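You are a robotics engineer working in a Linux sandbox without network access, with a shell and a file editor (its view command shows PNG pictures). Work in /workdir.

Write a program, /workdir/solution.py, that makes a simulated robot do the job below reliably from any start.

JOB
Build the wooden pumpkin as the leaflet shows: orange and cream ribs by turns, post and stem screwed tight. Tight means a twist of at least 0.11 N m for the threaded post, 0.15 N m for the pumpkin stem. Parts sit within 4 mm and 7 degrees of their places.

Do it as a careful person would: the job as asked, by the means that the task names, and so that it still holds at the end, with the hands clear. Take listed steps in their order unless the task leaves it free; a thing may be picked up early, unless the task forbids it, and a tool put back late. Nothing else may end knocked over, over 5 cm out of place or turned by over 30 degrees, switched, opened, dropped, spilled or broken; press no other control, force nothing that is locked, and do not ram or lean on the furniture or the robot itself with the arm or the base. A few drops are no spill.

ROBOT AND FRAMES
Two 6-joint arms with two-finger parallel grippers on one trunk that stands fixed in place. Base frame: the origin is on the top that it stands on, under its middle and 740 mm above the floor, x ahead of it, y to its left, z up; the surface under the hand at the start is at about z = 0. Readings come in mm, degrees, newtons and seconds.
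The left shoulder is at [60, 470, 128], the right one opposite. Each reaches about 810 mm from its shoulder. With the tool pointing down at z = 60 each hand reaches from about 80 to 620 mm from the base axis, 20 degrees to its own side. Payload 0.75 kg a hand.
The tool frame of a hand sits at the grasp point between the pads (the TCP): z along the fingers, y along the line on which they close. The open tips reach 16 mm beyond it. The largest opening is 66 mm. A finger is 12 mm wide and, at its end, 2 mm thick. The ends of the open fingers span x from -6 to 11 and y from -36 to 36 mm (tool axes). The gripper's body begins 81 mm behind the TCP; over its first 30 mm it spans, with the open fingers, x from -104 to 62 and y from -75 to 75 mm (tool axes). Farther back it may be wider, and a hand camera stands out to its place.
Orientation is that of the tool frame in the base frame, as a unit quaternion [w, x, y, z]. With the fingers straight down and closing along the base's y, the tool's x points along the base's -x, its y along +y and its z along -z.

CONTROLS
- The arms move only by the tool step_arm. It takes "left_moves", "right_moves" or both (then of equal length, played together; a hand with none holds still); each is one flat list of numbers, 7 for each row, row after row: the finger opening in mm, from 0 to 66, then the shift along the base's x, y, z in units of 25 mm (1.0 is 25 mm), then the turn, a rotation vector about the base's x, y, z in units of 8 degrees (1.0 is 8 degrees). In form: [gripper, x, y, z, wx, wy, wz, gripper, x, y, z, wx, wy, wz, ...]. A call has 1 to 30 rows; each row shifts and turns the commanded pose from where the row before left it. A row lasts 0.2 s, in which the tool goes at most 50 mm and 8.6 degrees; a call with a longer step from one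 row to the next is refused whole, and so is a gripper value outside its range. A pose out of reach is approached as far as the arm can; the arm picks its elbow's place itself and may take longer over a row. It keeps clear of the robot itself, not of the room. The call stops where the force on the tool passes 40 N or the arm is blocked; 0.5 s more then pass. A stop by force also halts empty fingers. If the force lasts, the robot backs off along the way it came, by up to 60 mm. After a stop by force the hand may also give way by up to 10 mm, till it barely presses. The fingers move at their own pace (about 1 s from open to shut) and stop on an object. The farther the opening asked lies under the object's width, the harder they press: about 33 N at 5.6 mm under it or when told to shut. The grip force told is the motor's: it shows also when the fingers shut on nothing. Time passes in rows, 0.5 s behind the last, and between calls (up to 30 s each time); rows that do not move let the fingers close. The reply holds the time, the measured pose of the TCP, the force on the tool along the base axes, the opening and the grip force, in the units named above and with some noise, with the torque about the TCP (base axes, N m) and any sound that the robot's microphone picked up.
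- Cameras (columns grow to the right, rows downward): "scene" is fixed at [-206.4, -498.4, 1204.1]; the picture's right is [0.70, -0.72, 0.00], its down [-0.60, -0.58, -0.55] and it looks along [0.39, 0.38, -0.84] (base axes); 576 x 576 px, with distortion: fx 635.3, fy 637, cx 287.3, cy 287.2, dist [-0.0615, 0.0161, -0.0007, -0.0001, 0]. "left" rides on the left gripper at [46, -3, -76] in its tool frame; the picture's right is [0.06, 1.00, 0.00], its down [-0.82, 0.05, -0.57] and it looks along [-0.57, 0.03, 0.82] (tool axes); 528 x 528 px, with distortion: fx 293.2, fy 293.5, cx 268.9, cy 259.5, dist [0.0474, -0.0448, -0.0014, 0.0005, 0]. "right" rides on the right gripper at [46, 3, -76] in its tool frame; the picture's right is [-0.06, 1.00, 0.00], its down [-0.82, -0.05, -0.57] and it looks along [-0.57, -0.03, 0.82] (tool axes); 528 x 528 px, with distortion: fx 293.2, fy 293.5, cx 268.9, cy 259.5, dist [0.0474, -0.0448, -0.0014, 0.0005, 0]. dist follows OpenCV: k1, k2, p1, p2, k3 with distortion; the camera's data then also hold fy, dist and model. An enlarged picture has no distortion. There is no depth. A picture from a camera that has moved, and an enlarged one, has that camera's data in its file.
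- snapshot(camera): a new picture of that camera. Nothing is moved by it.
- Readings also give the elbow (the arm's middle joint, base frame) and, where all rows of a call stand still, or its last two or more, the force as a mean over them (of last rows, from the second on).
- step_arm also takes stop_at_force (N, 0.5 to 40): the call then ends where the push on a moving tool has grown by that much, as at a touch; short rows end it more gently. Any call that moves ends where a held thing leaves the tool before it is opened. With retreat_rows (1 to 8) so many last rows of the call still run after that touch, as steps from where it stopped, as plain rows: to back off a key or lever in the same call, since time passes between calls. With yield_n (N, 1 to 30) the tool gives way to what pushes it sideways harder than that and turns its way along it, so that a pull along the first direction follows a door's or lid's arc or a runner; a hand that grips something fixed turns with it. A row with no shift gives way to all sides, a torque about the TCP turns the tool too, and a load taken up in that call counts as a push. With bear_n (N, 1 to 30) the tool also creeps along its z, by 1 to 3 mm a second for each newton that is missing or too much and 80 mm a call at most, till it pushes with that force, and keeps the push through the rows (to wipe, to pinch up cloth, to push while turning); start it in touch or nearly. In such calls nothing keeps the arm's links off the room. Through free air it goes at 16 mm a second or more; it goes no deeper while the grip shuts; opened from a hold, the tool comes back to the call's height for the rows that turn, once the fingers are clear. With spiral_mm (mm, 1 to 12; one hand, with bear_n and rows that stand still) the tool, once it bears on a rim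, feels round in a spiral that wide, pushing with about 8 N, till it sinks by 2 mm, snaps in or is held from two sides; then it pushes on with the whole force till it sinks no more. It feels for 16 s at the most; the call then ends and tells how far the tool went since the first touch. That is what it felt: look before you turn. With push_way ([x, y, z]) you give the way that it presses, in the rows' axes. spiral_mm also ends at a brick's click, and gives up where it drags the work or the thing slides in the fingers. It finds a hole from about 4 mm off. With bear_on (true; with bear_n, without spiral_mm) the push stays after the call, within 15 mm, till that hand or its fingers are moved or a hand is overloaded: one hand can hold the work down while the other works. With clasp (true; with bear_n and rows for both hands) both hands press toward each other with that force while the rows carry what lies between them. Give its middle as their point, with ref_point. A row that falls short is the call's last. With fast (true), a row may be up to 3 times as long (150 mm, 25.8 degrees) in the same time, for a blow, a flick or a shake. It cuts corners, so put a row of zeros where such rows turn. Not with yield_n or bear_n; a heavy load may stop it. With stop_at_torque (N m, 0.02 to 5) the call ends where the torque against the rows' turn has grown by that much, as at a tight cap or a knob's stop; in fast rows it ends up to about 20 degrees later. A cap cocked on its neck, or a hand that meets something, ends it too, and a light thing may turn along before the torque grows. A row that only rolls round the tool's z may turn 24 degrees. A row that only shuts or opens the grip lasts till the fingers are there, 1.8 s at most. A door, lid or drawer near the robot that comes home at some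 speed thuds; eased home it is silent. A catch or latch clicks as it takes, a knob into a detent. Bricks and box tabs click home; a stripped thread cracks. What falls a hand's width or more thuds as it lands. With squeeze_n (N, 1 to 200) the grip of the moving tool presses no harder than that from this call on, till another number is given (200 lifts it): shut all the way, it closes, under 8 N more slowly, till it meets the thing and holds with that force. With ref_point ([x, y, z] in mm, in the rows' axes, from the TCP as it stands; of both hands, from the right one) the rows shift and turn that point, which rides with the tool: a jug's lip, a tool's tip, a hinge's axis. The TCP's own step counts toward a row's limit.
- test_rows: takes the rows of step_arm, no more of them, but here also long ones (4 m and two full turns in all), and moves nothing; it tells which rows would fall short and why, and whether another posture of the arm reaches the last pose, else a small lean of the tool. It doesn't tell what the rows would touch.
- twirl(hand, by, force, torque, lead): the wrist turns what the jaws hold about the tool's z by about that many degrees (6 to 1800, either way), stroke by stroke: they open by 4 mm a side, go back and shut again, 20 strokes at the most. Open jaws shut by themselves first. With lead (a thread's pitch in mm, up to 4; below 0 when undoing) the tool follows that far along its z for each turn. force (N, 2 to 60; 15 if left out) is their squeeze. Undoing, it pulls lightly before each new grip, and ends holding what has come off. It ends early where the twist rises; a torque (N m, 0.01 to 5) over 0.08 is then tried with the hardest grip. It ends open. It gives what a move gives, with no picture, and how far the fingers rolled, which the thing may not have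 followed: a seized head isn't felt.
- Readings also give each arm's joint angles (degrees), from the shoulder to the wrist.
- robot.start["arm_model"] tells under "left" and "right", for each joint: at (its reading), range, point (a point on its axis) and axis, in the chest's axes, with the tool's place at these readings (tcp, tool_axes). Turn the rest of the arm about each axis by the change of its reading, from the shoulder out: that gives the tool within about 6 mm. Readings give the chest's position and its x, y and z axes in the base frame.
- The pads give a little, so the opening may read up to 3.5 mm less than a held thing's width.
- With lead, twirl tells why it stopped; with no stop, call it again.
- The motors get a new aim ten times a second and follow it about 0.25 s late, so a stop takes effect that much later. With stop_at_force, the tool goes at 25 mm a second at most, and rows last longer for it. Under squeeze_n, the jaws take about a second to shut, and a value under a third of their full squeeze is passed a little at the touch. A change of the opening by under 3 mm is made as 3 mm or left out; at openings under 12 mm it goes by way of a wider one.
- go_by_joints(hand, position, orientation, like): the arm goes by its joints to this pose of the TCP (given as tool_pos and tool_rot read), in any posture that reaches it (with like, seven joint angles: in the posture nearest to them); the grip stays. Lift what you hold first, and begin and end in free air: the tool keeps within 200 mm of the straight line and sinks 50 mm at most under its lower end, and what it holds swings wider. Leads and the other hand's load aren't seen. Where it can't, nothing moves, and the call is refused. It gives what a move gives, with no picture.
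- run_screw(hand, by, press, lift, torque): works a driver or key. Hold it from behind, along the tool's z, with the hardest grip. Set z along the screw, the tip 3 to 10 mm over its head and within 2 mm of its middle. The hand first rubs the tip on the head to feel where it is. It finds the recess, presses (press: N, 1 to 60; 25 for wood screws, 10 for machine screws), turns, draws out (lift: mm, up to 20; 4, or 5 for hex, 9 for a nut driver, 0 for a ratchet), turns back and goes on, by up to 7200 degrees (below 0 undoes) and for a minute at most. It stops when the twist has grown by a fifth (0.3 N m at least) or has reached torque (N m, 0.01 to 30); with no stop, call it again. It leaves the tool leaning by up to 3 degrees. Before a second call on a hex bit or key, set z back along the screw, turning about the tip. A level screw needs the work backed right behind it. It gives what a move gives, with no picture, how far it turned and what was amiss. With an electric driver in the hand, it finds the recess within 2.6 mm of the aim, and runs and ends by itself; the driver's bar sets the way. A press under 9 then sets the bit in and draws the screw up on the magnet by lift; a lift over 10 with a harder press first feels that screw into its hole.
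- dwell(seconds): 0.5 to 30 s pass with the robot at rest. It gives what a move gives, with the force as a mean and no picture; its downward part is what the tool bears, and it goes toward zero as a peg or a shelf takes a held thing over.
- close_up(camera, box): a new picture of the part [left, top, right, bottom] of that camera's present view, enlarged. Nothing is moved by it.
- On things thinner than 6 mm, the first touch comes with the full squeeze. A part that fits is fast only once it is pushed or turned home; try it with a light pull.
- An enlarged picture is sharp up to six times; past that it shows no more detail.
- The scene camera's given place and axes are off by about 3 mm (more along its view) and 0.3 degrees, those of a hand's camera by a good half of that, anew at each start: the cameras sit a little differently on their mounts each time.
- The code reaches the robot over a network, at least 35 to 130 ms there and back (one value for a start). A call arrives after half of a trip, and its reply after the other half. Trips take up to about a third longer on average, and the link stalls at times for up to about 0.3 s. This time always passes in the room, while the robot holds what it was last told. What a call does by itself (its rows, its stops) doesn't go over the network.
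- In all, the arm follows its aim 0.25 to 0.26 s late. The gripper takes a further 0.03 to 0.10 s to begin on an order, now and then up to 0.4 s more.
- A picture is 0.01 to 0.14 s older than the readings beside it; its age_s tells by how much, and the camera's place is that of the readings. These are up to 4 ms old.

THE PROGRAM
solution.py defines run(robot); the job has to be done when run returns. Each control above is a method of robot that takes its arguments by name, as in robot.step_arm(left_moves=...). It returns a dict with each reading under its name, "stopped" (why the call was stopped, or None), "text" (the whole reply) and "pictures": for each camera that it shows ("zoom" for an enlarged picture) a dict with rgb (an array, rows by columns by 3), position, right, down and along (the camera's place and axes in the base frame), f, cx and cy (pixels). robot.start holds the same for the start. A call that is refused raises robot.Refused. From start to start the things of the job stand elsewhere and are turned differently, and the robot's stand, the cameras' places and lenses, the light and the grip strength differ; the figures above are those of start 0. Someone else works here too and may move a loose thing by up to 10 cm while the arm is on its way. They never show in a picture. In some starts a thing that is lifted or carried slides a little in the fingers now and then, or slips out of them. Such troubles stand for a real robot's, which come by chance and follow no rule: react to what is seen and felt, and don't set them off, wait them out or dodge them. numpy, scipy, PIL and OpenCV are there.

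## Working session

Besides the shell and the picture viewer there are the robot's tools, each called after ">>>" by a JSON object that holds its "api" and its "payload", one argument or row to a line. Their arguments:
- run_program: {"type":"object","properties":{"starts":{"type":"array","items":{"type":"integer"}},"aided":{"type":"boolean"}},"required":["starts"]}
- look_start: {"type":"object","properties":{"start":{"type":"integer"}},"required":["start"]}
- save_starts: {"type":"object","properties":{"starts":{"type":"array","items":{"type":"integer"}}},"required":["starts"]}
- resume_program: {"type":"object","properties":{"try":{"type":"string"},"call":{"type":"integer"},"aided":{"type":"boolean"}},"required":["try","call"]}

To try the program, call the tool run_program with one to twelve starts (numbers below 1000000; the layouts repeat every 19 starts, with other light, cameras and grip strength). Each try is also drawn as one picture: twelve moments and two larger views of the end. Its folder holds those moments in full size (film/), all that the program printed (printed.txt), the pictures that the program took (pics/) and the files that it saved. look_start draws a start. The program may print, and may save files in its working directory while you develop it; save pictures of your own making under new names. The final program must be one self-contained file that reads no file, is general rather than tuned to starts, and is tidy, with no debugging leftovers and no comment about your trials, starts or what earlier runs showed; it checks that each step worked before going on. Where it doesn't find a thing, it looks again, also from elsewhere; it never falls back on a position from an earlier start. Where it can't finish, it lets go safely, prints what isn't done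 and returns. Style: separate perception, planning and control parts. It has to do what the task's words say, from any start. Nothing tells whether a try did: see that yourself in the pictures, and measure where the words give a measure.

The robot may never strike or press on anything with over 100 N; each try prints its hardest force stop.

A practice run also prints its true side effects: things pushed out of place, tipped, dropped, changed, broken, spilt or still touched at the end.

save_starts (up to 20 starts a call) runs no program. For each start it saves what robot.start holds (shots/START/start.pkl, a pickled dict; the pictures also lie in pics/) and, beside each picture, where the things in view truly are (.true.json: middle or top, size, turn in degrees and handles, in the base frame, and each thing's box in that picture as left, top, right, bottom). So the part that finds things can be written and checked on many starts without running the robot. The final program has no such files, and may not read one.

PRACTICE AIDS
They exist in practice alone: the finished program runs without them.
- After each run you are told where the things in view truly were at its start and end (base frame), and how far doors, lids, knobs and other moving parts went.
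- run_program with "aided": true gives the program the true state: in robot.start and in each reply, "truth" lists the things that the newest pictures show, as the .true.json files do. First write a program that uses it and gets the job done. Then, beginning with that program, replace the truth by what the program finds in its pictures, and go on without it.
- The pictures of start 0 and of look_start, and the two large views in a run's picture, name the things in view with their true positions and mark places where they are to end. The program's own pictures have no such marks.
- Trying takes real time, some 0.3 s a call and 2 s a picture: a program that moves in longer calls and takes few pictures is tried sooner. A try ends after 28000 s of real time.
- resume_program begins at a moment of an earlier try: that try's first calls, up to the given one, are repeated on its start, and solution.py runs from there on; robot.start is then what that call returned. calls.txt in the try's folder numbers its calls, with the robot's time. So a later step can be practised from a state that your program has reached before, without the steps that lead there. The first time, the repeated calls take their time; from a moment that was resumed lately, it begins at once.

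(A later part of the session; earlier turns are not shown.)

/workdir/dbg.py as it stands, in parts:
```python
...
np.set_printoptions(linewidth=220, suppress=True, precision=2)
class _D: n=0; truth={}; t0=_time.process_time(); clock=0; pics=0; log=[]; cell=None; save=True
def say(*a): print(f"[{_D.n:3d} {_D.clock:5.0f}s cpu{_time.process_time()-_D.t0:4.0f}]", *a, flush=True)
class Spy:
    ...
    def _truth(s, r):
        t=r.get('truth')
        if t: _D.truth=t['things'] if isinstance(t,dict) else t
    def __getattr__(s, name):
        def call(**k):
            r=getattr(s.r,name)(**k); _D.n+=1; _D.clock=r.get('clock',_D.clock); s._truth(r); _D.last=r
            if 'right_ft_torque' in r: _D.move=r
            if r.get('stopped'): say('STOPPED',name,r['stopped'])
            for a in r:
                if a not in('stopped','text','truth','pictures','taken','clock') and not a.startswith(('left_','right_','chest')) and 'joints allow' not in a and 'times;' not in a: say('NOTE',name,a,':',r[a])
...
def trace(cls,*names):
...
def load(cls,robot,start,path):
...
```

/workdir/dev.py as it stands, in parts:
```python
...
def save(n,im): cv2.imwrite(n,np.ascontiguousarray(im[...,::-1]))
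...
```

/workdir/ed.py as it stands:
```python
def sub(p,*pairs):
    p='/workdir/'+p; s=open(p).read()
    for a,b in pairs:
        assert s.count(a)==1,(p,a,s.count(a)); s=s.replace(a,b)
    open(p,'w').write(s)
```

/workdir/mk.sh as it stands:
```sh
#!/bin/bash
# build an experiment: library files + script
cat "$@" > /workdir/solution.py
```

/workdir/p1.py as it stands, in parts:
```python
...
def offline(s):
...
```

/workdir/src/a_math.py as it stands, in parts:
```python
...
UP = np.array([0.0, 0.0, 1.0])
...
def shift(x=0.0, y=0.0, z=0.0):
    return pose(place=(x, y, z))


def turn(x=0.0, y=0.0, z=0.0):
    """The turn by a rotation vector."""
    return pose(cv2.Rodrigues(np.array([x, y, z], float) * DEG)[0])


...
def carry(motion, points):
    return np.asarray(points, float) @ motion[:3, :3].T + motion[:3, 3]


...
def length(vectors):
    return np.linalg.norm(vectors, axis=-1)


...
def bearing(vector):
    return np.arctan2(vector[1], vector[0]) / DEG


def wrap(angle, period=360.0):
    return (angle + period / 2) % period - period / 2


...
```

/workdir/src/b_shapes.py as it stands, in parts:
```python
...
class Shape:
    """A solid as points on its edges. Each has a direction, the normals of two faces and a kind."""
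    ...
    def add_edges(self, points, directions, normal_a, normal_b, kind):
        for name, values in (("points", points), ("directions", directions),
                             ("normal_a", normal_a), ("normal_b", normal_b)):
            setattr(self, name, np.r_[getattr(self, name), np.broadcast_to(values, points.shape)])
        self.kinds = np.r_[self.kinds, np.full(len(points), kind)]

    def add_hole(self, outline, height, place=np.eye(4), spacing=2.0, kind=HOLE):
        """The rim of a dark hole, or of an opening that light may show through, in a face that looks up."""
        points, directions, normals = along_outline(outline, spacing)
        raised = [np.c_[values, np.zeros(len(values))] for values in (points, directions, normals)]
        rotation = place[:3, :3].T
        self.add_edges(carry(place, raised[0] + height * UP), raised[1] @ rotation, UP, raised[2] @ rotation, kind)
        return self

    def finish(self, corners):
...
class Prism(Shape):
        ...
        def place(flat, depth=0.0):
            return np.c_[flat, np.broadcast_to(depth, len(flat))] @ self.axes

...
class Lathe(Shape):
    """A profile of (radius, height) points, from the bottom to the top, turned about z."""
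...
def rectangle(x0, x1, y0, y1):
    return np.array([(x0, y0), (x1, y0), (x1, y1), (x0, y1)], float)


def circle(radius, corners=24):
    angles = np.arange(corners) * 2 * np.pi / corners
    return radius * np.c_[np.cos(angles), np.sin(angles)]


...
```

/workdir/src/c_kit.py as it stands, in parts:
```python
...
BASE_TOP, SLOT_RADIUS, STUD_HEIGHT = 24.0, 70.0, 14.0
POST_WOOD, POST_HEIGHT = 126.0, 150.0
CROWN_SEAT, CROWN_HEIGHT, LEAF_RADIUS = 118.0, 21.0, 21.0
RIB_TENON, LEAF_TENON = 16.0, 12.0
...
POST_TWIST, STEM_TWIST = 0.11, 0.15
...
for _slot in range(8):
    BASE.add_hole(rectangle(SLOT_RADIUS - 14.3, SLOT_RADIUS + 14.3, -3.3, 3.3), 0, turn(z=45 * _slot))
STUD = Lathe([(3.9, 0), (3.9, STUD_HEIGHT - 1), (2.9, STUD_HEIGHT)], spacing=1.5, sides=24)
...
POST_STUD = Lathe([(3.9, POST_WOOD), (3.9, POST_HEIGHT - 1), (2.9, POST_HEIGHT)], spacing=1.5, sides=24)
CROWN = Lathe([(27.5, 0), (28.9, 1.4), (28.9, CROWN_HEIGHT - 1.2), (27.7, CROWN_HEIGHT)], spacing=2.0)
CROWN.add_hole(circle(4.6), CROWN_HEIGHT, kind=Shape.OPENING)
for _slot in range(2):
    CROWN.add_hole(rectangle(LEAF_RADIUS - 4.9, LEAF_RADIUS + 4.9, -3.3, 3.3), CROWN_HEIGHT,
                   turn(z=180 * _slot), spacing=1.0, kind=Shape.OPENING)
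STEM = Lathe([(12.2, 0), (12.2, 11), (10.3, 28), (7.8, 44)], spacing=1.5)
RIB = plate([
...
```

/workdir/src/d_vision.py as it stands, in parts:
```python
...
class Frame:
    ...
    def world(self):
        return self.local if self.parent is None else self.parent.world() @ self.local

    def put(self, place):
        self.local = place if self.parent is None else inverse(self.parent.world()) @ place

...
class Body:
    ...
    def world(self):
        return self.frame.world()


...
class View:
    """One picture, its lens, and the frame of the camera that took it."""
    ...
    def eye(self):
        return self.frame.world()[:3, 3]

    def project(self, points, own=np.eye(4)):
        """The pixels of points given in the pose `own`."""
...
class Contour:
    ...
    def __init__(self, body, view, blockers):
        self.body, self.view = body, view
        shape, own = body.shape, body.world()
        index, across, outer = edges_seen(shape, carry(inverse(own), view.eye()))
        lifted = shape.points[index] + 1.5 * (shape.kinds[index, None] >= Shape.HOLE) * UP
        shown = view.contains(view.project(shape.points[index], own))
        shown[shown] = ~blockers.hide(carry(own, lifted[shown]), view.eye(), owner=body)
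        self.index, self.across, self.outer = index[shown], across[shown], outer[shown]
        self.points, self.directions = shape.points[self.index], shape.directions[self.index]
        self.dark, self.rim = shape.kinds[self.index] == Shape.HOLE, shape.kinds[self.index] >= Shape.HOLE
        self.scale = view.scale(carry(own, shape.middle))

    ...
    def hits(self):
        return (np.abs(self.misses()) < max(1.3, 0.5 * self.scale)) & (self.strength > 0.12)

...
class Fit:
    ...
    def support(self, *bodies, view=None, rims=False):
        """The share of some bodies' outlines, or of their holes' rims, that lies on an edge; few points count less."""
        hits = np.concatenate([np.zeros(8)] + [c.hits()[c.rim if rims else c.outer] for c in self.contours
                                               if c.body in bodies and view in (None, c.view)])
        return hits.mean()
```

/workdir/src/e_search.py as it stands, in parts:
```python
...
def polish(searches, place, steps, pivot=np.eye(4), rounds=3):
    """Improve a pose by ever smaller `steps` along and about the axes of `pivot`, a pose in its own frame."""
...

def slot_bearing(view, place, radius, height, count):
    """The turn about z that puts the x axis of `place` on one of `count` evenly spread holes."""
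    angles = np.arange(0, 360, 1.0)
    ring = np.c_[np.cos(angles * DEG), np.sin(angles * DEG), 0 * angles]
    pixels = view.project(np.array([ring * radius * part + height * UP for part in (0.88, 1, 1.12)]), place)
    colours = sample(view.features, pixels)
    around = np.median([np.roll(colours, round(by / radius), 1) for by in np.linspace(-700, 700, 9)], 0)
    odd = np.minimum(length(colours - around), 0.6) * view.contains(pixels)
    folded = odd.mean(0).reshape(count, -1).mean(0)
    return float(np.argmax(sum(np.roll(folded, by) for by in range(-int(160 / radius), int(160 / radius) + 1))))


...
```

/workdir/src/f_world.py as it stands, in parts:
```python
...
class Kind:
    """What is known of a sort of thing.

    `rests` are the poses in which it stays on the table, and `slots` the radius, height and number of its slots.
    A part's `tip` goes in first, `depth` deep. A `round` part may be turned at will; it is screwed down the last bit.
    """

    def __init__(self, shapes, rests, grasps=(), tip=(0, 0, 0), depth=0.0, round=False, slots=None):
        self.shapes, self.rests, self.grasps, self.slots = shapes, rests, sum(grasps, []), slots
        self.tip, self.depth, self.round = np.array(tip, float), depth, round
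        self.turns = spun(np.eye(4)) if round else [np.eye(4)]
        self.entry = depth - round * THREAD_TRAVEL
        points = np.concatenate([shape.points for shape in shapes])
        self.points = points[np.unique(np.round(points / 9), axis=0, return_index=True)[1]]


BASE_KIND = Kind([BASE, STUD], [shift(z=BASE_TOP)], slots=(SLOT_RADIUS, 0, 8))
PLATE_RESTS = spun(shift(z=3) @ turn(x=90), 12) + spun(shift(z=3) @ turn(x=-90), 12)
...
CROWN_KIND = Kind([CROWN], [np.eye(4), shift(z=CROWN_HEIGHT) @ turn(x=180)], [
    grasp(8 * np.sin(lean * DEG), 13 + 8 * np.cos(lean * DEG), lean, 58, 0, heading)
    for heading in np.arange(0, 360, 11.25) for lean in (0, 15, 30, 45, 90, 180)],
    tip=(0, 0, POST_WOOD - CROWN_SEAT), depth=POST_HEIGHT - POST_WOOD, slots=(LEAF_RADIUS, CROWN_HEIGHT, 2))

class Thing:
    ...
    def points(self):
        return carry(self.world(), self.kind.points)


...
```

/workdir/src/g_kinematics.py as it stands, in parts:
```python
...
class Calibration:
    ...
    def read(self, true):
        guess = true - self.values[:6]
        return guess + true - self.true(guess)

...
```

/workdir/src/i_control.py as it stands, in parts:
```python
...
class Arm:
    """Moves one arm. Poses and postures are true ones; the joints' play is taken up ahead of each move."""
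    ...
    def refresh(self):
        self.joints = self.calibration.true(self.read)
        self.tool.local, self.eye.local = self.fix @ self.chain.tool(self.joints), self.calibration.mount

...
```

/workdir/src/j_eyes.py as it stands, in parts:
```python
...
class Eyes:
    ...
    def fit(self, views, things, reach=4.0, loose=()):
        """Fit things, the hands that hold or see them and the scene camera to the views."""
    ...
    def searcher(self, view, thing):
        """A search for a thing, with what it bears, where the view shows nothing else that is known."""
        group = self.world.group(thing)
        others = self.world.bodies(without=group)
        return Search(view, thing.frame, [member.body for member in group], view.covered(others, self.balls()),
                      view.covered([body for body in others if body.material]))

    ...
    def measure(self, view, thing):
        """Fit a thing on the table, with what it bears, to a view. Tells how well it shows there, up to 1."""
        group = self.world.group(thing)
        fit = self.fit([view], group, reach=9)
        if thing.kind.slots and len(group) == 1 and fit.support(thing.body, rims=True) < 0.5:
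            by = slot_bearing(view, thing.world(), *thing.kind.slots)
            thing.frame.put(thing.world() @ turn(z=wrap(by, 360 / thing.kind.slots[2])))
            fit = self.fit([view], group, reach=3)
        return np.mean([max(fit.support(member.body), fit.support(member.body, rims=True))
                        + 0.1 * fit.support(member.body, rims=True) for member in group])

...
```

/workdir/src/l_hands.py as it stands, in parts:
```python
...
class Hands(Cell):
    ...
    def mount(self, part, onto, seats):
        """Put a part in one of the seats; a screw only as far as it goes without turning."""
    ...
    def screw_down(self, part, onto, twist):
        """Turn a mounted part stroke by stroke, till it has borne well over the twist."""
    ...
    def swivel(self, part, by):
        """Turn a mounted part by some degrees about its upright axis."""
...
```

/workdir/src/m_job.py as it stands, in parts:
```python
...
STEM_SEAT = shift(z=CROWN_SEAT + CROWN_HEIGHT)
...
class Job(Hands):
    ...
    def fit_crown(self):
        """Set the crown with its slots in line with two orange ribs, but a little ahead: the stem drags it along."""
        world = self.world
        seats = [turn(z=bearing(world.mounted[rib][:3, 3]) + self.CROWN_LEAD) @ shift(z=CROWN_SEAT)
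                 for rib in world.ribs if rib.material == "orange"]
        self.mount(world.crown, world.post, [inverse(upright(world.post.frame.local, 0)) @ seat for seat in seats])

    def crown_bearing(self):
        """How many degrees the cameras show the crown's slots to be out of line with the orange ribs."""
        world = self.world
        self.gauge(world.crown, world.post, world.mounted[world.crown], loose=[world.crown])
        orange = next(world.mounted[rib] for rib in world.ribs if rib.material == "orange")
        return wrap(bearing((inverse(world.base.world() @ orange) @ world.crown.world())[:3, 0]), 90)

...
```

View /workdir/m.png

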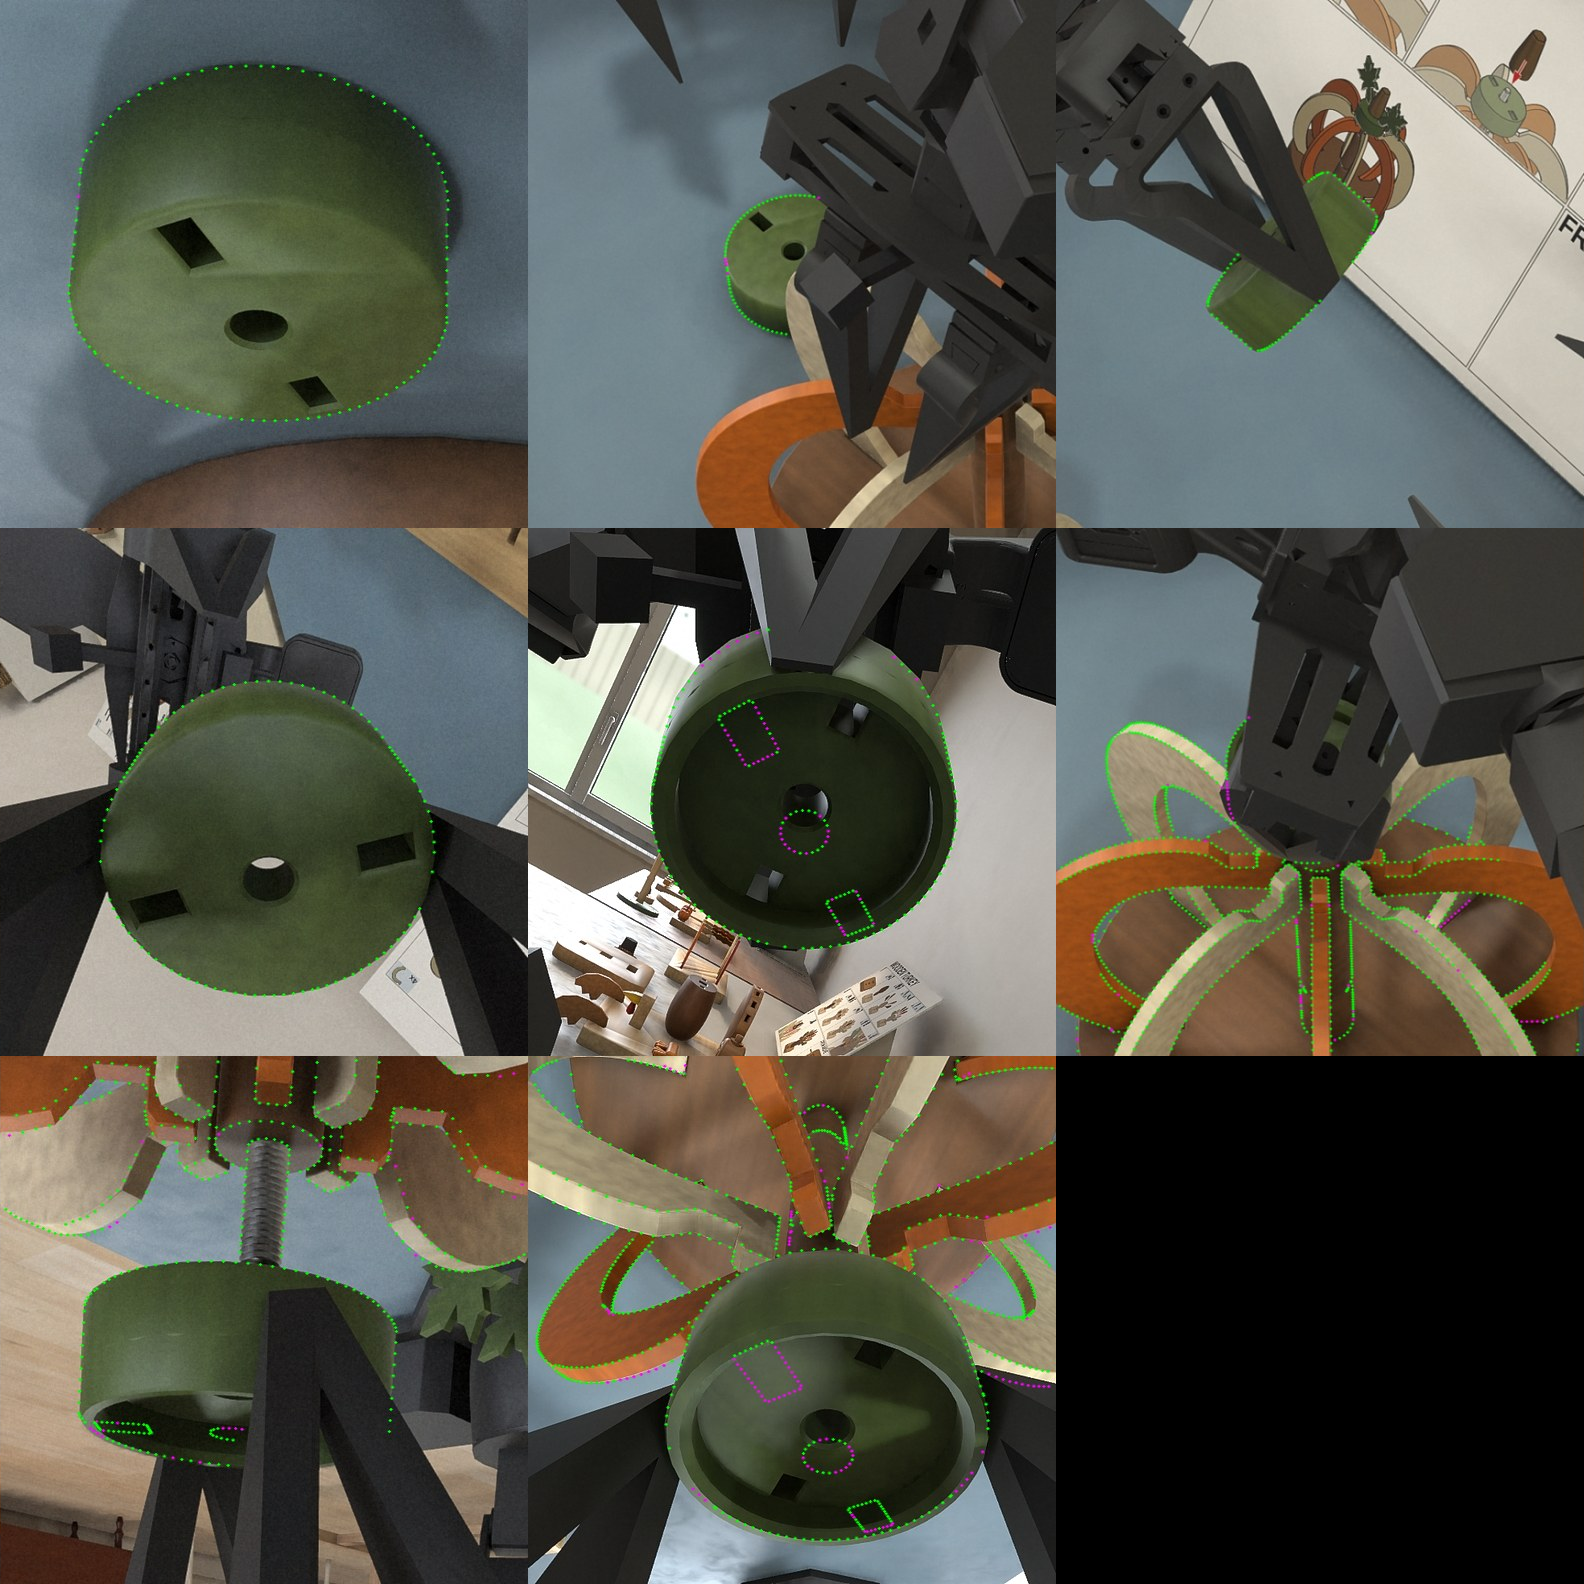

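```bash
cd /workdir && awk '/CHECKPOINT s09/{f=1} f' runs/033_start7/printed.txt | sed -E 's/rib:[0-9./]+ //g; s/(orange|cream) rib\[[^]]*\]//g; s/(left|right|cam)\[[^]]*\]//g' | cut -c1-200 | grep -v -E "hover|pick|release" | head -64
```

```text
[703   898s cpu  53] CHECKPOINT s09 call 703
[703   898s cpu  53]    ROUTE crown [('left', 3.6, [3.0, -2.0, 20.0], 30)]
[705   902s cpu  53]   fit f0705_110 crown:0.93 | crown[ 1.  -1.1 -0.   0.   0.   0.4] 
[707   904s cpu  53]   fit f0707_111 crown:0.93 | crown[-0.7  1.1  0.   0.   0.  -0.1] 
[711   909s cpu  53]    took 56.4 29.6
[727   939s cpu  55]   fit f0727_112 crown:0.90/0.91/0.88 base:0.47/0.53/0.00 post:0.83/0.68/0.69 | pads[ 0.8 -0.2 -0.7 -0.6  0.4  0.6]  base[ 1.  -0.  -0.   0.   0.   0.2]  
[727   939s cpu  55]    gauge [-0.8   0.48  7.28] [-0.91 -1.26 -1.04] sup 0.95 [ 0.81 -0.22 -0.68 -0.56  0.45  0.62]
[737   947s cpu  56]   fit f0737_113 crown:0.91/0.91/0.91 base:0.47/0.47/0.00 post:0.81/0.69/0.69 |  
[737   947s cpu  56]    gauge [ 0.36 -0.17 16.85] [-0.28  0.03  1.  ] sup 0.96 [ 0.82 -0.23 -0.71 -0.56  0.46  0.61]
[742   950s cpu  56]   fit f0742_114 crown:0.91/0.90/0.91 base:0.47/0.47/0.00 post:0.83/0.61/0.62 | 
[742   950s cpu  56]    gauge [0.11 0.28 5.56] [-0.19 -0.26  0.78] sup 0.96 [ 0.84 -0.23 -0.72 -0.52  0.47  0.63]
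[758   966s cpu  56]    pressed 24.4 calls 16 [ 3.3 -4.6 10. ] [0.29 0.63 0.44 0.1  0.17 0.36]
[761   966s cpu  57]   fit f0761_115 crown:0.89/0.91/0.91 base:0.47/0.47/0.00 post:0.79/0.69/0.00 | 
[761   966s cpu  57]    gauge [  0.8   -0.69 -23.99] [-0.26  1.6   0.7 ] sup 0.96 [ 0.83 -0.23 -0.69 -0.45  0.44  0.72]
[767   971s cpu  58]   fit f0767_116 crown:0.89/0.93/0.88 base:0.47/0.43/0.00 post:0.82/0.67/0.00 | crown[-0.9 -0.6 -0.2 -0.3  0.2  1. ]
[767   971s cpu  58]    gauge [  0.69  -0.73 -24.21] [-0.28  0.19  0.95] sup 0.95
[767   971s cpu  58]    OFFSEAT crown [-0.89 -0.55 -0.21 -0.28  0.19  0.95]
[767   971s cpu  58] CHECKPOINT s10 call 767
[767   971s cpu  58]    ROUTE stem [('right', 1.5, [0.0, 0.0, 25.0], 30)]
[769   976s cpu  58]   fit f0769_117 stem:0.90 | stem[ 0.6  2.5  0.  -0.   0.   4.4] 
[772   983s cpu  58]   fit f0772_118 stem:0.73 | stem[-1.6 -0.5  0.  -0.  -0.   0. ] 
[785   997s cpu  58]    took 20.7 30.4
[798  1022s cpu  59]   fit f0798_119 stem:0.88/0.90/0.64 base:0.50/0.00/0.84 post:0.77/0.00/0.00 crown:0.92/0.79/0.79 | pads[-0.2 -0.4  0.5 -0.3 -1.2 -0.2]  base[ 0.2  0.7 -0.   0.   0.  -0.1]    crow
[798  1022s cpu  59]    gauge [ 1.91 -2.73 12.62] [-0.49 -1.22  0.13] sup 0.91 [-0.23 -0.44  0.5  -0.33 -1.2  -0.23]
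[803  1025s cpu  60]   fit f0803_120 stem:0.86/0.90/0.63 base:0.50/0.00/0.85 post:0.76/0.00/0.00 crown:0.90/0.87/0.74 |   crown[ 0.   0.1  0.1 -0.8 -0.1 -0.3]
[803  1025s cpu  60]    gauge [-0.77 -0.13 16.08] [-0.12  0.02  0.04] sup 0.90 [-0.33 -0.51  0.58 -0.51 -1.02 -0.29]
[808  1028s cpu  61]   fit f0808_121 stem:0.85/0.90/0.60 base:0.50/0.00/0.83 post:0.73/0.00/0.00 crown:0.92/0.88/0.79 |    crown[-0.  -0.  -0.1 -0.7 -0.2 -0. ]
[808  1028s cpu  61]    gauge [ 0.1  -0.25  5.38] [-0.31 -0.15 -0.14] sup 0.89 [-0.3  -0.57  0.71 -0.18 -1.36 -0.29]
[816  1037s cpu  61]    pressed 6.1 calls 8 [ 6.1  5.2 13.1] [0.31 0.54 0.51 0.06 0.1  0.22]
[819  1037s cpu  61]   fit f0819_122 stem:0.85/0.90/0.62 base:0.50/0.00/0.85 post:0.77/0.00/0.00 crown:0.88/0.89/0.79 | pads[-0.3  0.1  0.4  0.4 -1.3  0.1]    crown[ 0.2  0.1 -0.   0.3 -0.2 -2.2]  
[819  1037s cpu  61]    gauge [ 0.01 -0.13 -6.6 ] [ 0.05 -1.13 -0.22] sup 0.89 [-0.57 -0.47  1.11  0.26 -2.68 -0.14]
[825  1042s cpu  62]   fit f0825_123 stem:0.84/0.84/0.67 base:0.56/0.00/0.78 post:0.73/0.00/0.00 crown:0.90/0.89/0.92 | stem[-0.1  0.  -1.1  0.7 -0.1 -0. ]     
[825  1042s cpu  62]    gauge [ -0.1    0.04 -12.13] [ 0.68 -0.13 -0.  ] sup 0.86
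[825  1042s cpu  62]    OFFSEAT stem [-0.11  0.   -1.13  0.68 -0.13 -0.  ]
[828  1042s cpu  63]   fit f0828_124 crown:0.91/0.91/0.92 base:0.56/0.00/0.81 post:0.81/0.20/0.00 stem:0.87/0.83/0.67 |    
[828  1042s cpu  63]    gauge [ -0.85  -0.07 -24.18] [-0.63 -0.17 -9.07] sup 0.97
[828  1042s cpu  63]    CROWN -5.1
[828  1042s cpu  63] screw_down stem post
[828  1042s cpu  63] screw_down stem post
[831  1054s cpu  63]   fit f0831_125 base:0.69 post:0.50 crown:0.91 stem:0.81 | base[ 0.5 -1.7 -0.   0.   0.   0. ]    crown[ 0.3 -0.1 -0.2 -0.  -0.2 -1. ] stem[ 0.  -0.3  0.8 -0.4 -0.7  0. ] 
[833  1057s cpu  64]   fit f0833_126 base:0.83 post:0.00 crown:0.91 stem:0.77 |    crown[ 0.2 -0.2 -1.  -0.2 -0.7  0.3] stem[-0.  -0.2  1.5 -0.1 -0.6  0. ]
[850  1072s cpu  64]   fit f0850_127 stem:0.88/0.82 base:0.58/0.62 post:0.76/0.00 crown:0.91/0.89 | stem[ 0.3  1.5 -3.8  0.5  1.2  0. ] base[ 0.2  1.2 -0.  -0.  -0.  -0.1]    crown[-0.  -0.1  0.4 -0.6
[850  1072s cpu  64]    gauge [ 0.48  0.91 -7.88] [0.32 0.59 0.  ] sup 0.88
[874  1099s cpu  64]    stroke 0.073 friction 0.093 calls 18 gap 22.3
[879  1106s cpu  65]   fit f0879_128 stem:0.81/0.83 base:0.58/0.65 post:0.78/0.00 crown:0.86/0.88 | stem[ 0.1 -0.  -0.8 -0.1  0.2 -0. ]    crown[-0.  -0.1  0.3 -0.8 -0.9 -0.1] 
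[879  1106s cpu  65]    gauge [ 0.53  0.89 -8.64] [0.27 0.76 0.  ] sup 0.86
[902  1133s cpu  65]    stroke 0.052 friction 0.093 calls 17 gap 22.3
[906  1139s cpu  65]   fit f0906_129 stem:0.65/0.81 base:0.58/0.68 post:0.78/0.00 crown:0.90/0.88 | stem[-0.1  0.2 -0.8 -0.3 -0.6  0. ]    crown[ 0.1 -0.1  0.2 -0.7 -1.   0. ]
[906  1139s cpu  65]    gauge [ 0.5   1.11 -9.41] [0.02 0.2  0.  ] sup 0.79
[926  1162s cpu  65]    stroke 0.056 friction 0.093 calls 17 gap 22.4
[931  1168s cpu  66]   fit f0931_130 stem:0.83/0.83 base:0.58/0.68 post:0.79/0.00 crown:0.89/0.86 | stem[ 0.1  0.  -1.2  0.7 -0.   0. ]    crown[-0.  -0.1  0.1 -0.7 -1.   0. ] 
[931  1168s cpu  66]    gauge [  0.64   1.08 -10.59] [0.7  0.19 0.  ] sup 0.87
[953  1193s cpu  66]    stroke 0.057 friction 0.093 calls 17 gap 22.4
[958  1200s cpu  67]   fit f0958_131 stem:0.58/0.86 base:0.58/0.68 post:0.80/0.00 crown:0.89/0.87 | stem[ 0.2 -0.1 -0.8 -0.2  0.5  0. ]    crown[ 0.1 -0.   0.2 -0.6 -1.1  0.1]
[958  1200s cpu  67]    gauge [  0.82   0.88 -11.37] [0.47 0.67 0.01] sup 0.80
[973  1217s cpu  67]    stroke 0.227 friction 0.093 calls 10 gap 22.6
[978  1220s cpu  67]   fit f0978_132 stem:0.54/0.69 base:0.58/0.75 post:0.79/0.00 crown:0.90/0.88 | stem[-0.2  0.3  0.2  0.5  0.9 -0. ] base[-0.  -1.  -0.   0.   0.   0.1]    crown[-0.  -0.1 -0.  -1.1
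[978  1220s cpu  67]    gauge [ -0.06   0.35 -10.76] [ 0.53  0.91 -0.  ] sup 0.64
[978  1220s cpu  67]    OFFSEAT stem [-0.19  0.3   0.23  0.53  0.91 -0.  ]
[980  1220s cpu  68]   fit f0980_133 crown:0.89/0.90 base:0.58/0.72 post:0.80/0.00 stem:0.58/0.70 | crown[ 0.1  0.2  0.1  1.3 -0.1 -1.9]   stem[-0.   0.   0.   0.3  0.7 -0. ] 
[980  1220s cpu  68]    gauge [ -0.17   0.51 -24.21] [  0.18  -0.71 -16.22] sup 0.93
[980  1220s cpu  68]    CROWN -12.2
[980  1220s cpu  68] swivel crown
[982  1227s cpu  69]   fit f0982_134 base:0.00 post:0.76 crown:0.90 stem:0.76 | base[-0.7  1.2 -0.   0.  -0.   0.2]   post[ 0.1 -0.   0.7  0.8 -0.8  0. ] crown[ 0.4  0.5 -0.1  0.2 -0.   1. ] stem[ 0.4
```

```bash
cd /workdir && cat > e1.py <<'EOF'
from ed import sub
sub('src/b_shapes.py',('''        """The rim of a dark hole, or of an opening that light may show through, in a face that looks up."""''','''        """The rim of a dark hole, or of an opening that light may show through, at a height in the pose `place`."""'''),
("        self.add_edges(carry(place, raised[0] + height * UP), raised[1] @ rotation, UP, raised[2] @ rotation, kind)\n        return self\n",
 "        self.add_edges(carry(place, raised[0] + height * UP), raised[1] @ rotation, UP @ rotation,\n                       raised[2] @ rotation, kind)\n"))
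sub('src/c_kit.py',('''CROWN = Lathe([(27.5, 0), (28.9, 1.4), (28.9, CROWN_HEIGHT - 1.2), (27.7, CROWN_HEIGHT)], spacing=2.0)
CROWN.add_hole(circle(4.6), CROWN_HEIGHT, kind=Shape.OPENING)
for _slot in range(2):
    CROWN.add_hole(rectangle(LEAF_RADIUS - 4.9, LEAF_RADIUS + 4.9, -3.3, 3.3), CROWN_HEIGHT,
                   turn(z=180 * _slot), spacing=1.0, kind=Shape.OPENING)
''','''CROWN = Lathe([(25.5, CROWN_RECESS), (25.5, 0), (27.5, 0), (28.9, 1.4), (28.9, CROWN_HEIGHT - 1.2),
               (27.7, CROWN_HEIGHT)], spacing=2.0)
for _face in (shift(z=CROWN_HEIGHT), shift(z=CROWN_RECESS) @ turn(x=180)):
    CROWN.add_hole(circle(4.6), 0, _face, kind=Shape.OPENING)
    for _slot in range(2):
        CROWN.add_hole(rectangle(LEAF_RADIUS - 4.9, LEAF_RADIUS + 4.9, -3.3, 3.3), 0, _face @ turn(z=180 * _slot),
                       spacing=1.0, kind=Shape.OPENING)
'''),("CROWN_SEAT, CROWN_HEIGHT, LEAF_RADIUS = 118.0, 21.0, 21.0","CROWN_SEAT, CROWN_HEIGHT, CROWN_RECESS, LEAF_RADIUS = 118.0, 21.0, 8.0, 21.0"))
sub('src/b_shapes.py',("def add_hole(self, outline, height, place=np.eye(4), spacing=2.0, kind=HOLE):","def add_hole(self, outline, place, spacing=2.0, kind=HOLE):"),
("at a height in the pose `place`","in the xy plane of `place`"),("raised[0] + height * UP","raised[0]"))
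sub('src/c_kit.py',("circle(4.6), 0, _face","circle(4.6), _face"),("3.3), 0, _face","3.3), _face"),("3.3), 0, turn(z=45","3.3), turn(z=45"))
sub('src/d_vision.py',("lifted = shape.points[index] + 1.5 * (shape.kinds[index, None] >= Shape.HOLE) * UP","lifted = shape.points[index] + 1.5 * (shape.kinds[index, None] >= Shape.HOLE) * shape.normal_a[index]"))
sub('src/f_world.py',("slots=(SLOT_RADIUS, 0, 8)","slots=(SLOT_RADIUS, [0], 8)"),("slots=(LEAF_RADIUS, CROWN_HEIGHT, 2)","slots=(LEAF_RADIUS, [CROWN_HEIGHT, CROWN_RECESS], 2)"),
("tip=(0, 0, POST_WOOD - CROWN_SEAT), depth=POST_HEIGHT - POST_WOOD, slots","tip=(0, 0, CROWN_RECESS), depth=POST_HEIGHT - POST_WOOD, slots"),
("the radius, height and number of its slots","the radius, the mouths' heights and\n    the number of its slots"))
sub('src/e_search.py',("def slot_bearing(view, place, radius, height, count):","def slot_bearing(view, place, radius, heights, count):"),
("    angles = np.arange(0, 360, 1.0)\n    ring","    angles, height = np.arange(0, 360, 1.0), max(heights, key=lambda height: height * place[2, 2])\n    ring"))
sub('src/j_eyes.py',('''        return np.mean([max(fit.support(member.body), fit.support(member.body, rims=True))
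                        + 0.1 * fit.support(member.body, rims=True) for member in group])''','''        outlines, rims = (np.array([fit.support(member.body, rims=rims) for member in group]) for rims in (False, True))
        share = 0.4 if thing.kind.slots and len(group) == 1 else 0
        return np.mean((1 - share) * np.maximum(outlines, rims) + share * rims)'''))
sub('dbg.py',("        if t: _D.truth=t['things'] if isinstance(t,dict) else t\n","""        if t:
            _D.truth=t['things'] if isinstance(t,dict) else t
            for x in _D.truth:
                if x['name'] in _D.watch:
                    now=(*np.round(x['centre']).astype(int).tolist(),round(x['yaw']),round(x['tilt']))
                    if _D.seen.get(x['name'])!=now: _D.seen[x['name']]=now; say('      TRUE',x['name'],now)
"""),("cell=None; save=True","cell=None; save=True; seen={}; watch=('green crown','threaded post','pumpkin stem','round pumpkin base')"))
EOF
python3 e1.py; ls runs/033_start0/pics | head -20; cat runs/033_start0/pics/012*.json | head -30; cat a11.py | head -30
```

```text
000_left.json
000_left.png
000_right.json
000_right.png
000_scene.json
000_scene.png
007_scene.json
007_scene.png
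008_scene.json
008_scene.png
009_zoom.json
009_zoom.png
011_zoom.json
011_zoom.png
012_zoom.json
012_zoom.png
013_zoom.json
013_zoom.png
014_zoom.json
014_zoom.png
{"position": [-206.4, -498.4, 1204.1], "right": [0.6962, -0.7178, 0.0], "down": [-0.6001, -0.5821, -0.5486], "along": [0.3938, 0.382, -0.8361], "f": 2607.6, "cx": -338.3, "cy": -35.3, "age_s": 0.098}import sys; exec(''.join(open(f).read() for f in sorted(__import__('glob').glob('src/[a-f]_*.py'))))
import json,pickle
from PIL import Image
np.set_printoptions(precision=2,suppress=True,linewidth=200)
def pic(f):
    d=json.load(open(f+'.json')); d['rgb']=np.array(Image.open(f+'.png').convert('RGB')); return d
def ov(fit,v,k=1):
    im=cv2.resize(v.rgb,None,fx=k,fy=k,interpolation=cv2.INTER_CUBIC)
    for c in fit.contours:
        if c.view is v:
            for q,o in zip(v.project(c.points,c.body.world()),c.hits()): cv2.circle(im,tuple(np.round((q+0.5)*k*16-8).astype(int)),18,(0,255,0) if o else (255,0,255),-1,cv2.LINE_AA,4)
    return im
if __name__=='__main__':
  ims=[]
  for s,f,xy,yaw in ((4,'runs/030_start4/pics/008_zoom',(226,-47),-63),(4,'runs/030_start4/pics/054_zoom',(226,-47),-63),(6,'runs/030_start6/pics/009_zoom',(229,-83),0)):
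    p=pic(f); st=pickle.load(open(f'shots/{s}/start.pkl','rb')); v0=View(st['pictures']['scene'],Frame(picture_pose(st['pictures']['scene'])))
    v=View(p,Frame(picture_pose(p)),v0.table_colour)
    fr=Frame(shift(*xy,24)@turn(z=yaw)); bs=[Body(BASE,fr,'walnut'),Body(STUD,fr)]
    sc,pl=Search(v,fr,bs[:1]).polish(fr.world(),(8,8,0,0,0,0)); print(sc,pl[:3,3]); fr.put(pl@turn(z=wrap(slot_bearing(v,pl,70,0,8),45)))
    for reach in (9,3):
        fit=Fit([v],bs,{fr:(reach,reach,0,0,0,2*reach)},Blockers(bs),reach); print(fit.support(bs[0]),fit.support(bs[0],rims=True),to_twist(fr.world()),v.scale(fr.world()[:3,3]))
    ims.append(cv2.resize(ov(fit,v),(528,528)))
  Image.fromarray(np.hstack(ims)).save('m.png')
```

```bash
cd /workdir && cat > a12.py <<'EOF'
exec(open('p1.py').read().split("if __name__")[0])
from PIL import Image
def pic(f):
    d=json.load(open(f+'.json')); d['rgb']=np.array(Image.open(f+'.png').convert('RGB')); return d
def ov(fit,v,k=1):
    im=cv2.resize(v.rgb,None,fx=k,fy=k,interpolation=cv2.INTER_CUBIC)
    for c in fit.contours:
        if c.view is v:
            for q,o in zip(v.project(c.points,c.body.world()),c.hits()): cv2.circle(im,tuple(np.round((q+0.5)*k*16-8).astype(int)),18,(0,255,0) if o else (255,0,255),-1,cv2.LINE_AA,4)
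    return im
if __name__=='__main__':
  ims=[]
  for d in sorted(glob.glob('runs/033_*'))+['runs/032_start6']+sorted(glob.glob('runs/030_start[1235]')):
    s=int(d.split('start')[1]); c=offline(s); w=c.world; e=c.eyes; W=w.crown.world()
    for a in c.arms: a.read=c.parks[a][0]; a.refresh()
    zs=[View(pic(f[:-5]),e.scene.frame,e.scene.lens.table_colour) for f in sorted(glob.glob(d+'/pics/0[01]*_zoom.json'))[:7]]
    v=min(zs,key=lambda v:length(v.project(W[:3,3])-v.size/2))
    out=[]
    for rest in CROWN_KIND.rests:
        _,pl=polish([e.searcher(v,w.crown)],shift(*W[:3,3])@rest,(8,8,0,0,0,0))
        w.crown.frame.put(pl); sc=e.measure(v,w.crown); out.append((round(sc,2),round(wrap(bearing(w.crown.world()[:,0])-bearing(W[:,0]),180),1)))
        fit=e.fit([v],[w.crown],1); ims.append(cv2.resize(ov(fit,v)[114:-114,114:-114],(250,250)))
    print(d,out)
  while len(ims)%6: ims.append(ims[0]*0)
  Image.fromarray(np.vstack([np.hstack(ims[k:k+6]) for k in range(0,len(ims),6)])).save('m.png')
EOF
python3 a12.py
```

```text
runs/033_start0 [(np.float64(0.68), np.float64(1.8)), (np.float64(0.44), np.float64(-9.2))]
runs/033_start10 [(np.float64(0.76), np.float64(-0.1)), (np.float64(0.46), np.float64(-14.7))]
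runs/033_start4 [(np.float64(0.76), np.float64(-0.6)), (np.float64(0.5), np.float64(-2.7))]
runs/033_start7 [(np.float64(0.74), np.float64(0.4)), (np.float64(0.5), np.float64(6.9))]
runs/033_start8 [(np.float64(0.8), np.float64(2.3)), (np.float64(0.56), np.float64(-2.2))]
runs/033_start9 [(np.float64(0.76), np.float64(-2.8)), (np.float64(0.48), np.float64(3.1))]
runs/032_start6 [(np.float64(0.83), np.float64(-1.8)), (np.float64(0.52), np.float64(-0.1))]
runs/030_start2 [(np.float64(0.8), np.float64(-1.6)), (np.float64(0.75), np.float64(1.7))]
runs/030_start3 [(np.float64(0.74), np.float64(-2.0)), (np.float64(0.7), np.float64(1.8))]
runs/030_start5 [(np.float64(0.8), np.float64(1.9)), (np.float64(0.6), np.float64(-2.4))]
```

View /workdir/m.png

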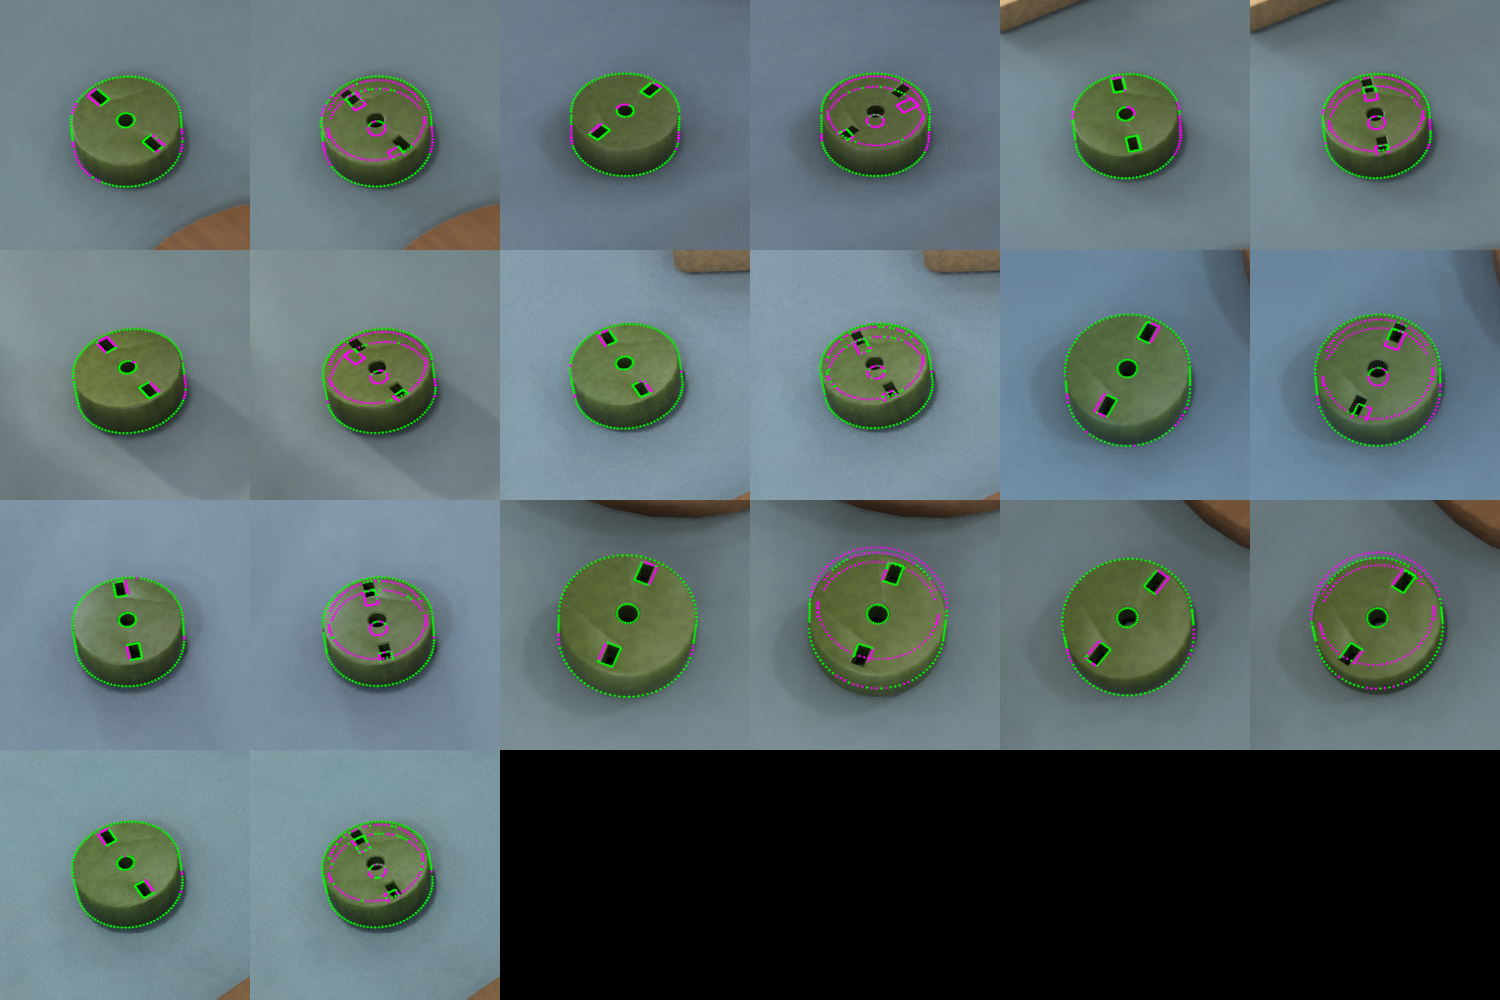

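```bash
cd /workdir && grep -h -m2 "base:" runs/03[0-3]_*/printed.txt | cut -c1-110 | head -24; cat > e1.py <<'EOF'
from ed import sub
sub('src/j_eyes.py',('''        outlines, rims = (np.array([fit.support(member.body, rims=rims) for member in group]) for rims in (False, True))
        share = 0.4 if thing.kind.slots and len(group) == 1 else 0
        return np.mean((1 - share) * np.maximum(outlines, rims) + share * rims)''','''        rims = [fit.support(thing.body, rims=True)] if thing.kind.slots and len(group) == 1 else []
        return np.mean([fit.support(member.body) for member in group] + rims)'''))
EOF
python3 e1.py; python3 a12.py
```

```text
[  7    11s cpu  10]   fit f0007_1 base:0.63 | 
[ 14    33s cpu  15]   fit f0014_8 base:0.90 | cam[10.2  1.7 -3.5  0.2 -2.  -1.1]
[  7     9s cpu  11]   fit f0007_1 base:0.86 | base[-1.8  1.5  0.  -0.  -0.   6.6]
[ 14    34s cpu  18]   fit f0014_8 base:0.88 | cam[  8.9  -3.2 -10.9  -0.3   1.1  -5.2]
[  7     8s cpu  11]   fit f0007_1 base:0.94 | base[ -2.1   0.6  -0.    0.    0.  -12.5]
[ 14    32s cpu  17]   fit f0014_8 base:0.88 | cam[ 1.7 -5.2 -4.1 -0.8 -0.3 -0.5]
[  7     8s cpu  11]   fit f0007_1 base:0.83 | base[ -0.7  -0.3  -0.   -0.    0.  -13.8]
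[  7     8s cpu  12]   fit f0007_2 base:0.81 | 
[  7    11s cpu  11]   fit f0007_1 base:0.94 | base[ 0.1 -1.4 -0.  -0.   0.  -4.5]
[ 14    35s cpu  17]   fit f0014_8 base:0.92 | cam[ 5.5 10.4 -1.4  2.5 -1.3 -0.7]
[  7    11s cpu  11]   fit f0007_1 base:0.41 | base[-0.5 -0.2  0.   0.   0.  -2.6]
[  7    11s cpu  13]   fit f0007_1 base:0.89 | base[-1.7 -0.2  0.   0.   0.   8.5]
[  7    11s cpu  13]   fit f0007_2 base:0.67 | 
[  7     9s cpu  12]   fit f0007_1 base:0.85 | base[-0.  -0.4 -0.  -0.   0.  14.5]
[ 14    34s cpu  19]   fit f0014_8 base:0.87 | cam[-13.7 -12.4   1.3  -2.6   2.9   1.2]
[  7     8s cpu  14]   fit f0007_1 base:0.94 | base[-1.1  0.1 -0.   0.   0.   1.2]
[  7     8s cpu  14]   fit f0007_2 base:0.94 | 
[  7     8s cpu  12]   fit f0007_1 base:0.82 | base[ -0.7  -0.3  -0.   -0.    0.  -13.8]
[  7     8s cpu  12]   fit f0007_2 base:0.81 | 
[  7    12s cpu  12]   fit f0007_1 base:0.40 | base[-0.5 -0.2  0.   0.   0.  -2.6]
[ 14    36s cpu  18]   fit f0014_8 base:0.90 | cam[ 0.6  6.4 -2.   1.8 -0.5 -0.3]
[  7     8s cpu  12]   fit f0007_1 base:0.92 | base[-1.1 -1.6  0.   0.  -0.   8.2]
[  7     8s cpu  13]   fit f0007_1 base:0.94 | base[  0.1  -1.4  -0.    0.   -0.  -10.6]
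[ 14    34s cpu  20]   fit f0014_8 base:0.90 | cam[17.6  0.2 -7.5 -0.4 -2.7 -1.3]
runs/033_start0 [(np.float64(0.67), np.float64(1.8)), (np.float64(0.42), np.float64(-9.2))]
runs/033_start10 [(np.float64(0.75), np.float64(-0.1)), (np.float64(0.41), np.float64(-14.7))]
runs/033_start4 [(np.float64(0.76), np.float64(-0.6)), (np.float64(0.47), np.float64(-2.7))]
runs/033_start7 [(np.float64(0.72), np.float64(0.4)), (np.float64(0.46), np.float64(6.9))]
runs/033_start8 [(np.float64(0.78), np.float64(2.3)), (np.float64(0.53), np.float64(-2.2))]
runs/033_start9 [(np.float64(0.73), np.float64(-2.8)), (np.float64(0.46), np.float64(3.1))]
runs/032_start6 [(np.float64(0.81), np.float64(-1.8)), (np.float64(0.48), np.float64(-0.1))]
runs/030_start2 [(np.float64(0.78), np.float64(-1.6)), (np.float64(0.54), np.float64(1.7))]
runs/030_start3 [(np.float64(0.72), np.float64(-2.0)), (np.float64(0.53), np.float64(1.8))]
runs/030_start5 [(np.float64(0.77), np.float64(1.9)), (np.float64(0.58), np.float64(-2.4))]
```

```bash
cd /workdir && cat > x11.py <<'EOF'
trace(Hands,'pick','hover','release','screw_down','hand_over','swivel','withdraw','watch','reach_for')
trace(Job,'recover','take_stock','park','travel')
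_play=Arm._play
def _pl(s,rows):
    r=_play(s,rows)
    if _D.snap and (len(rows)>2 or _D.snap>1): s.robot.snapshot(camera='scene')
    return r
Arm._play=_pl; _D.snap=0
def run(robot):
    job=load(Job,robot,7,'/workdir/runs/033_start7/s09.pkl'); w=job.world
    try:
        job.fit_crown(); _D.snap=1
        job.mount(w.stem,w.post,[STEM_SEAT]); job.crown_bearing(); _D.snap=0
        job.screw_down(w.stem,w.post,STEM_TWIST); job.crown_bearing()
        job.swivel(w.crown,10); job.crown_bearing()
    except Exception: print(_tb.format_exc()[-1200:])
    print('.'*2000)
EOF
./mk.sh src/[a-y]_*.py dbg.py x11.py
```

```text
(no output)
```

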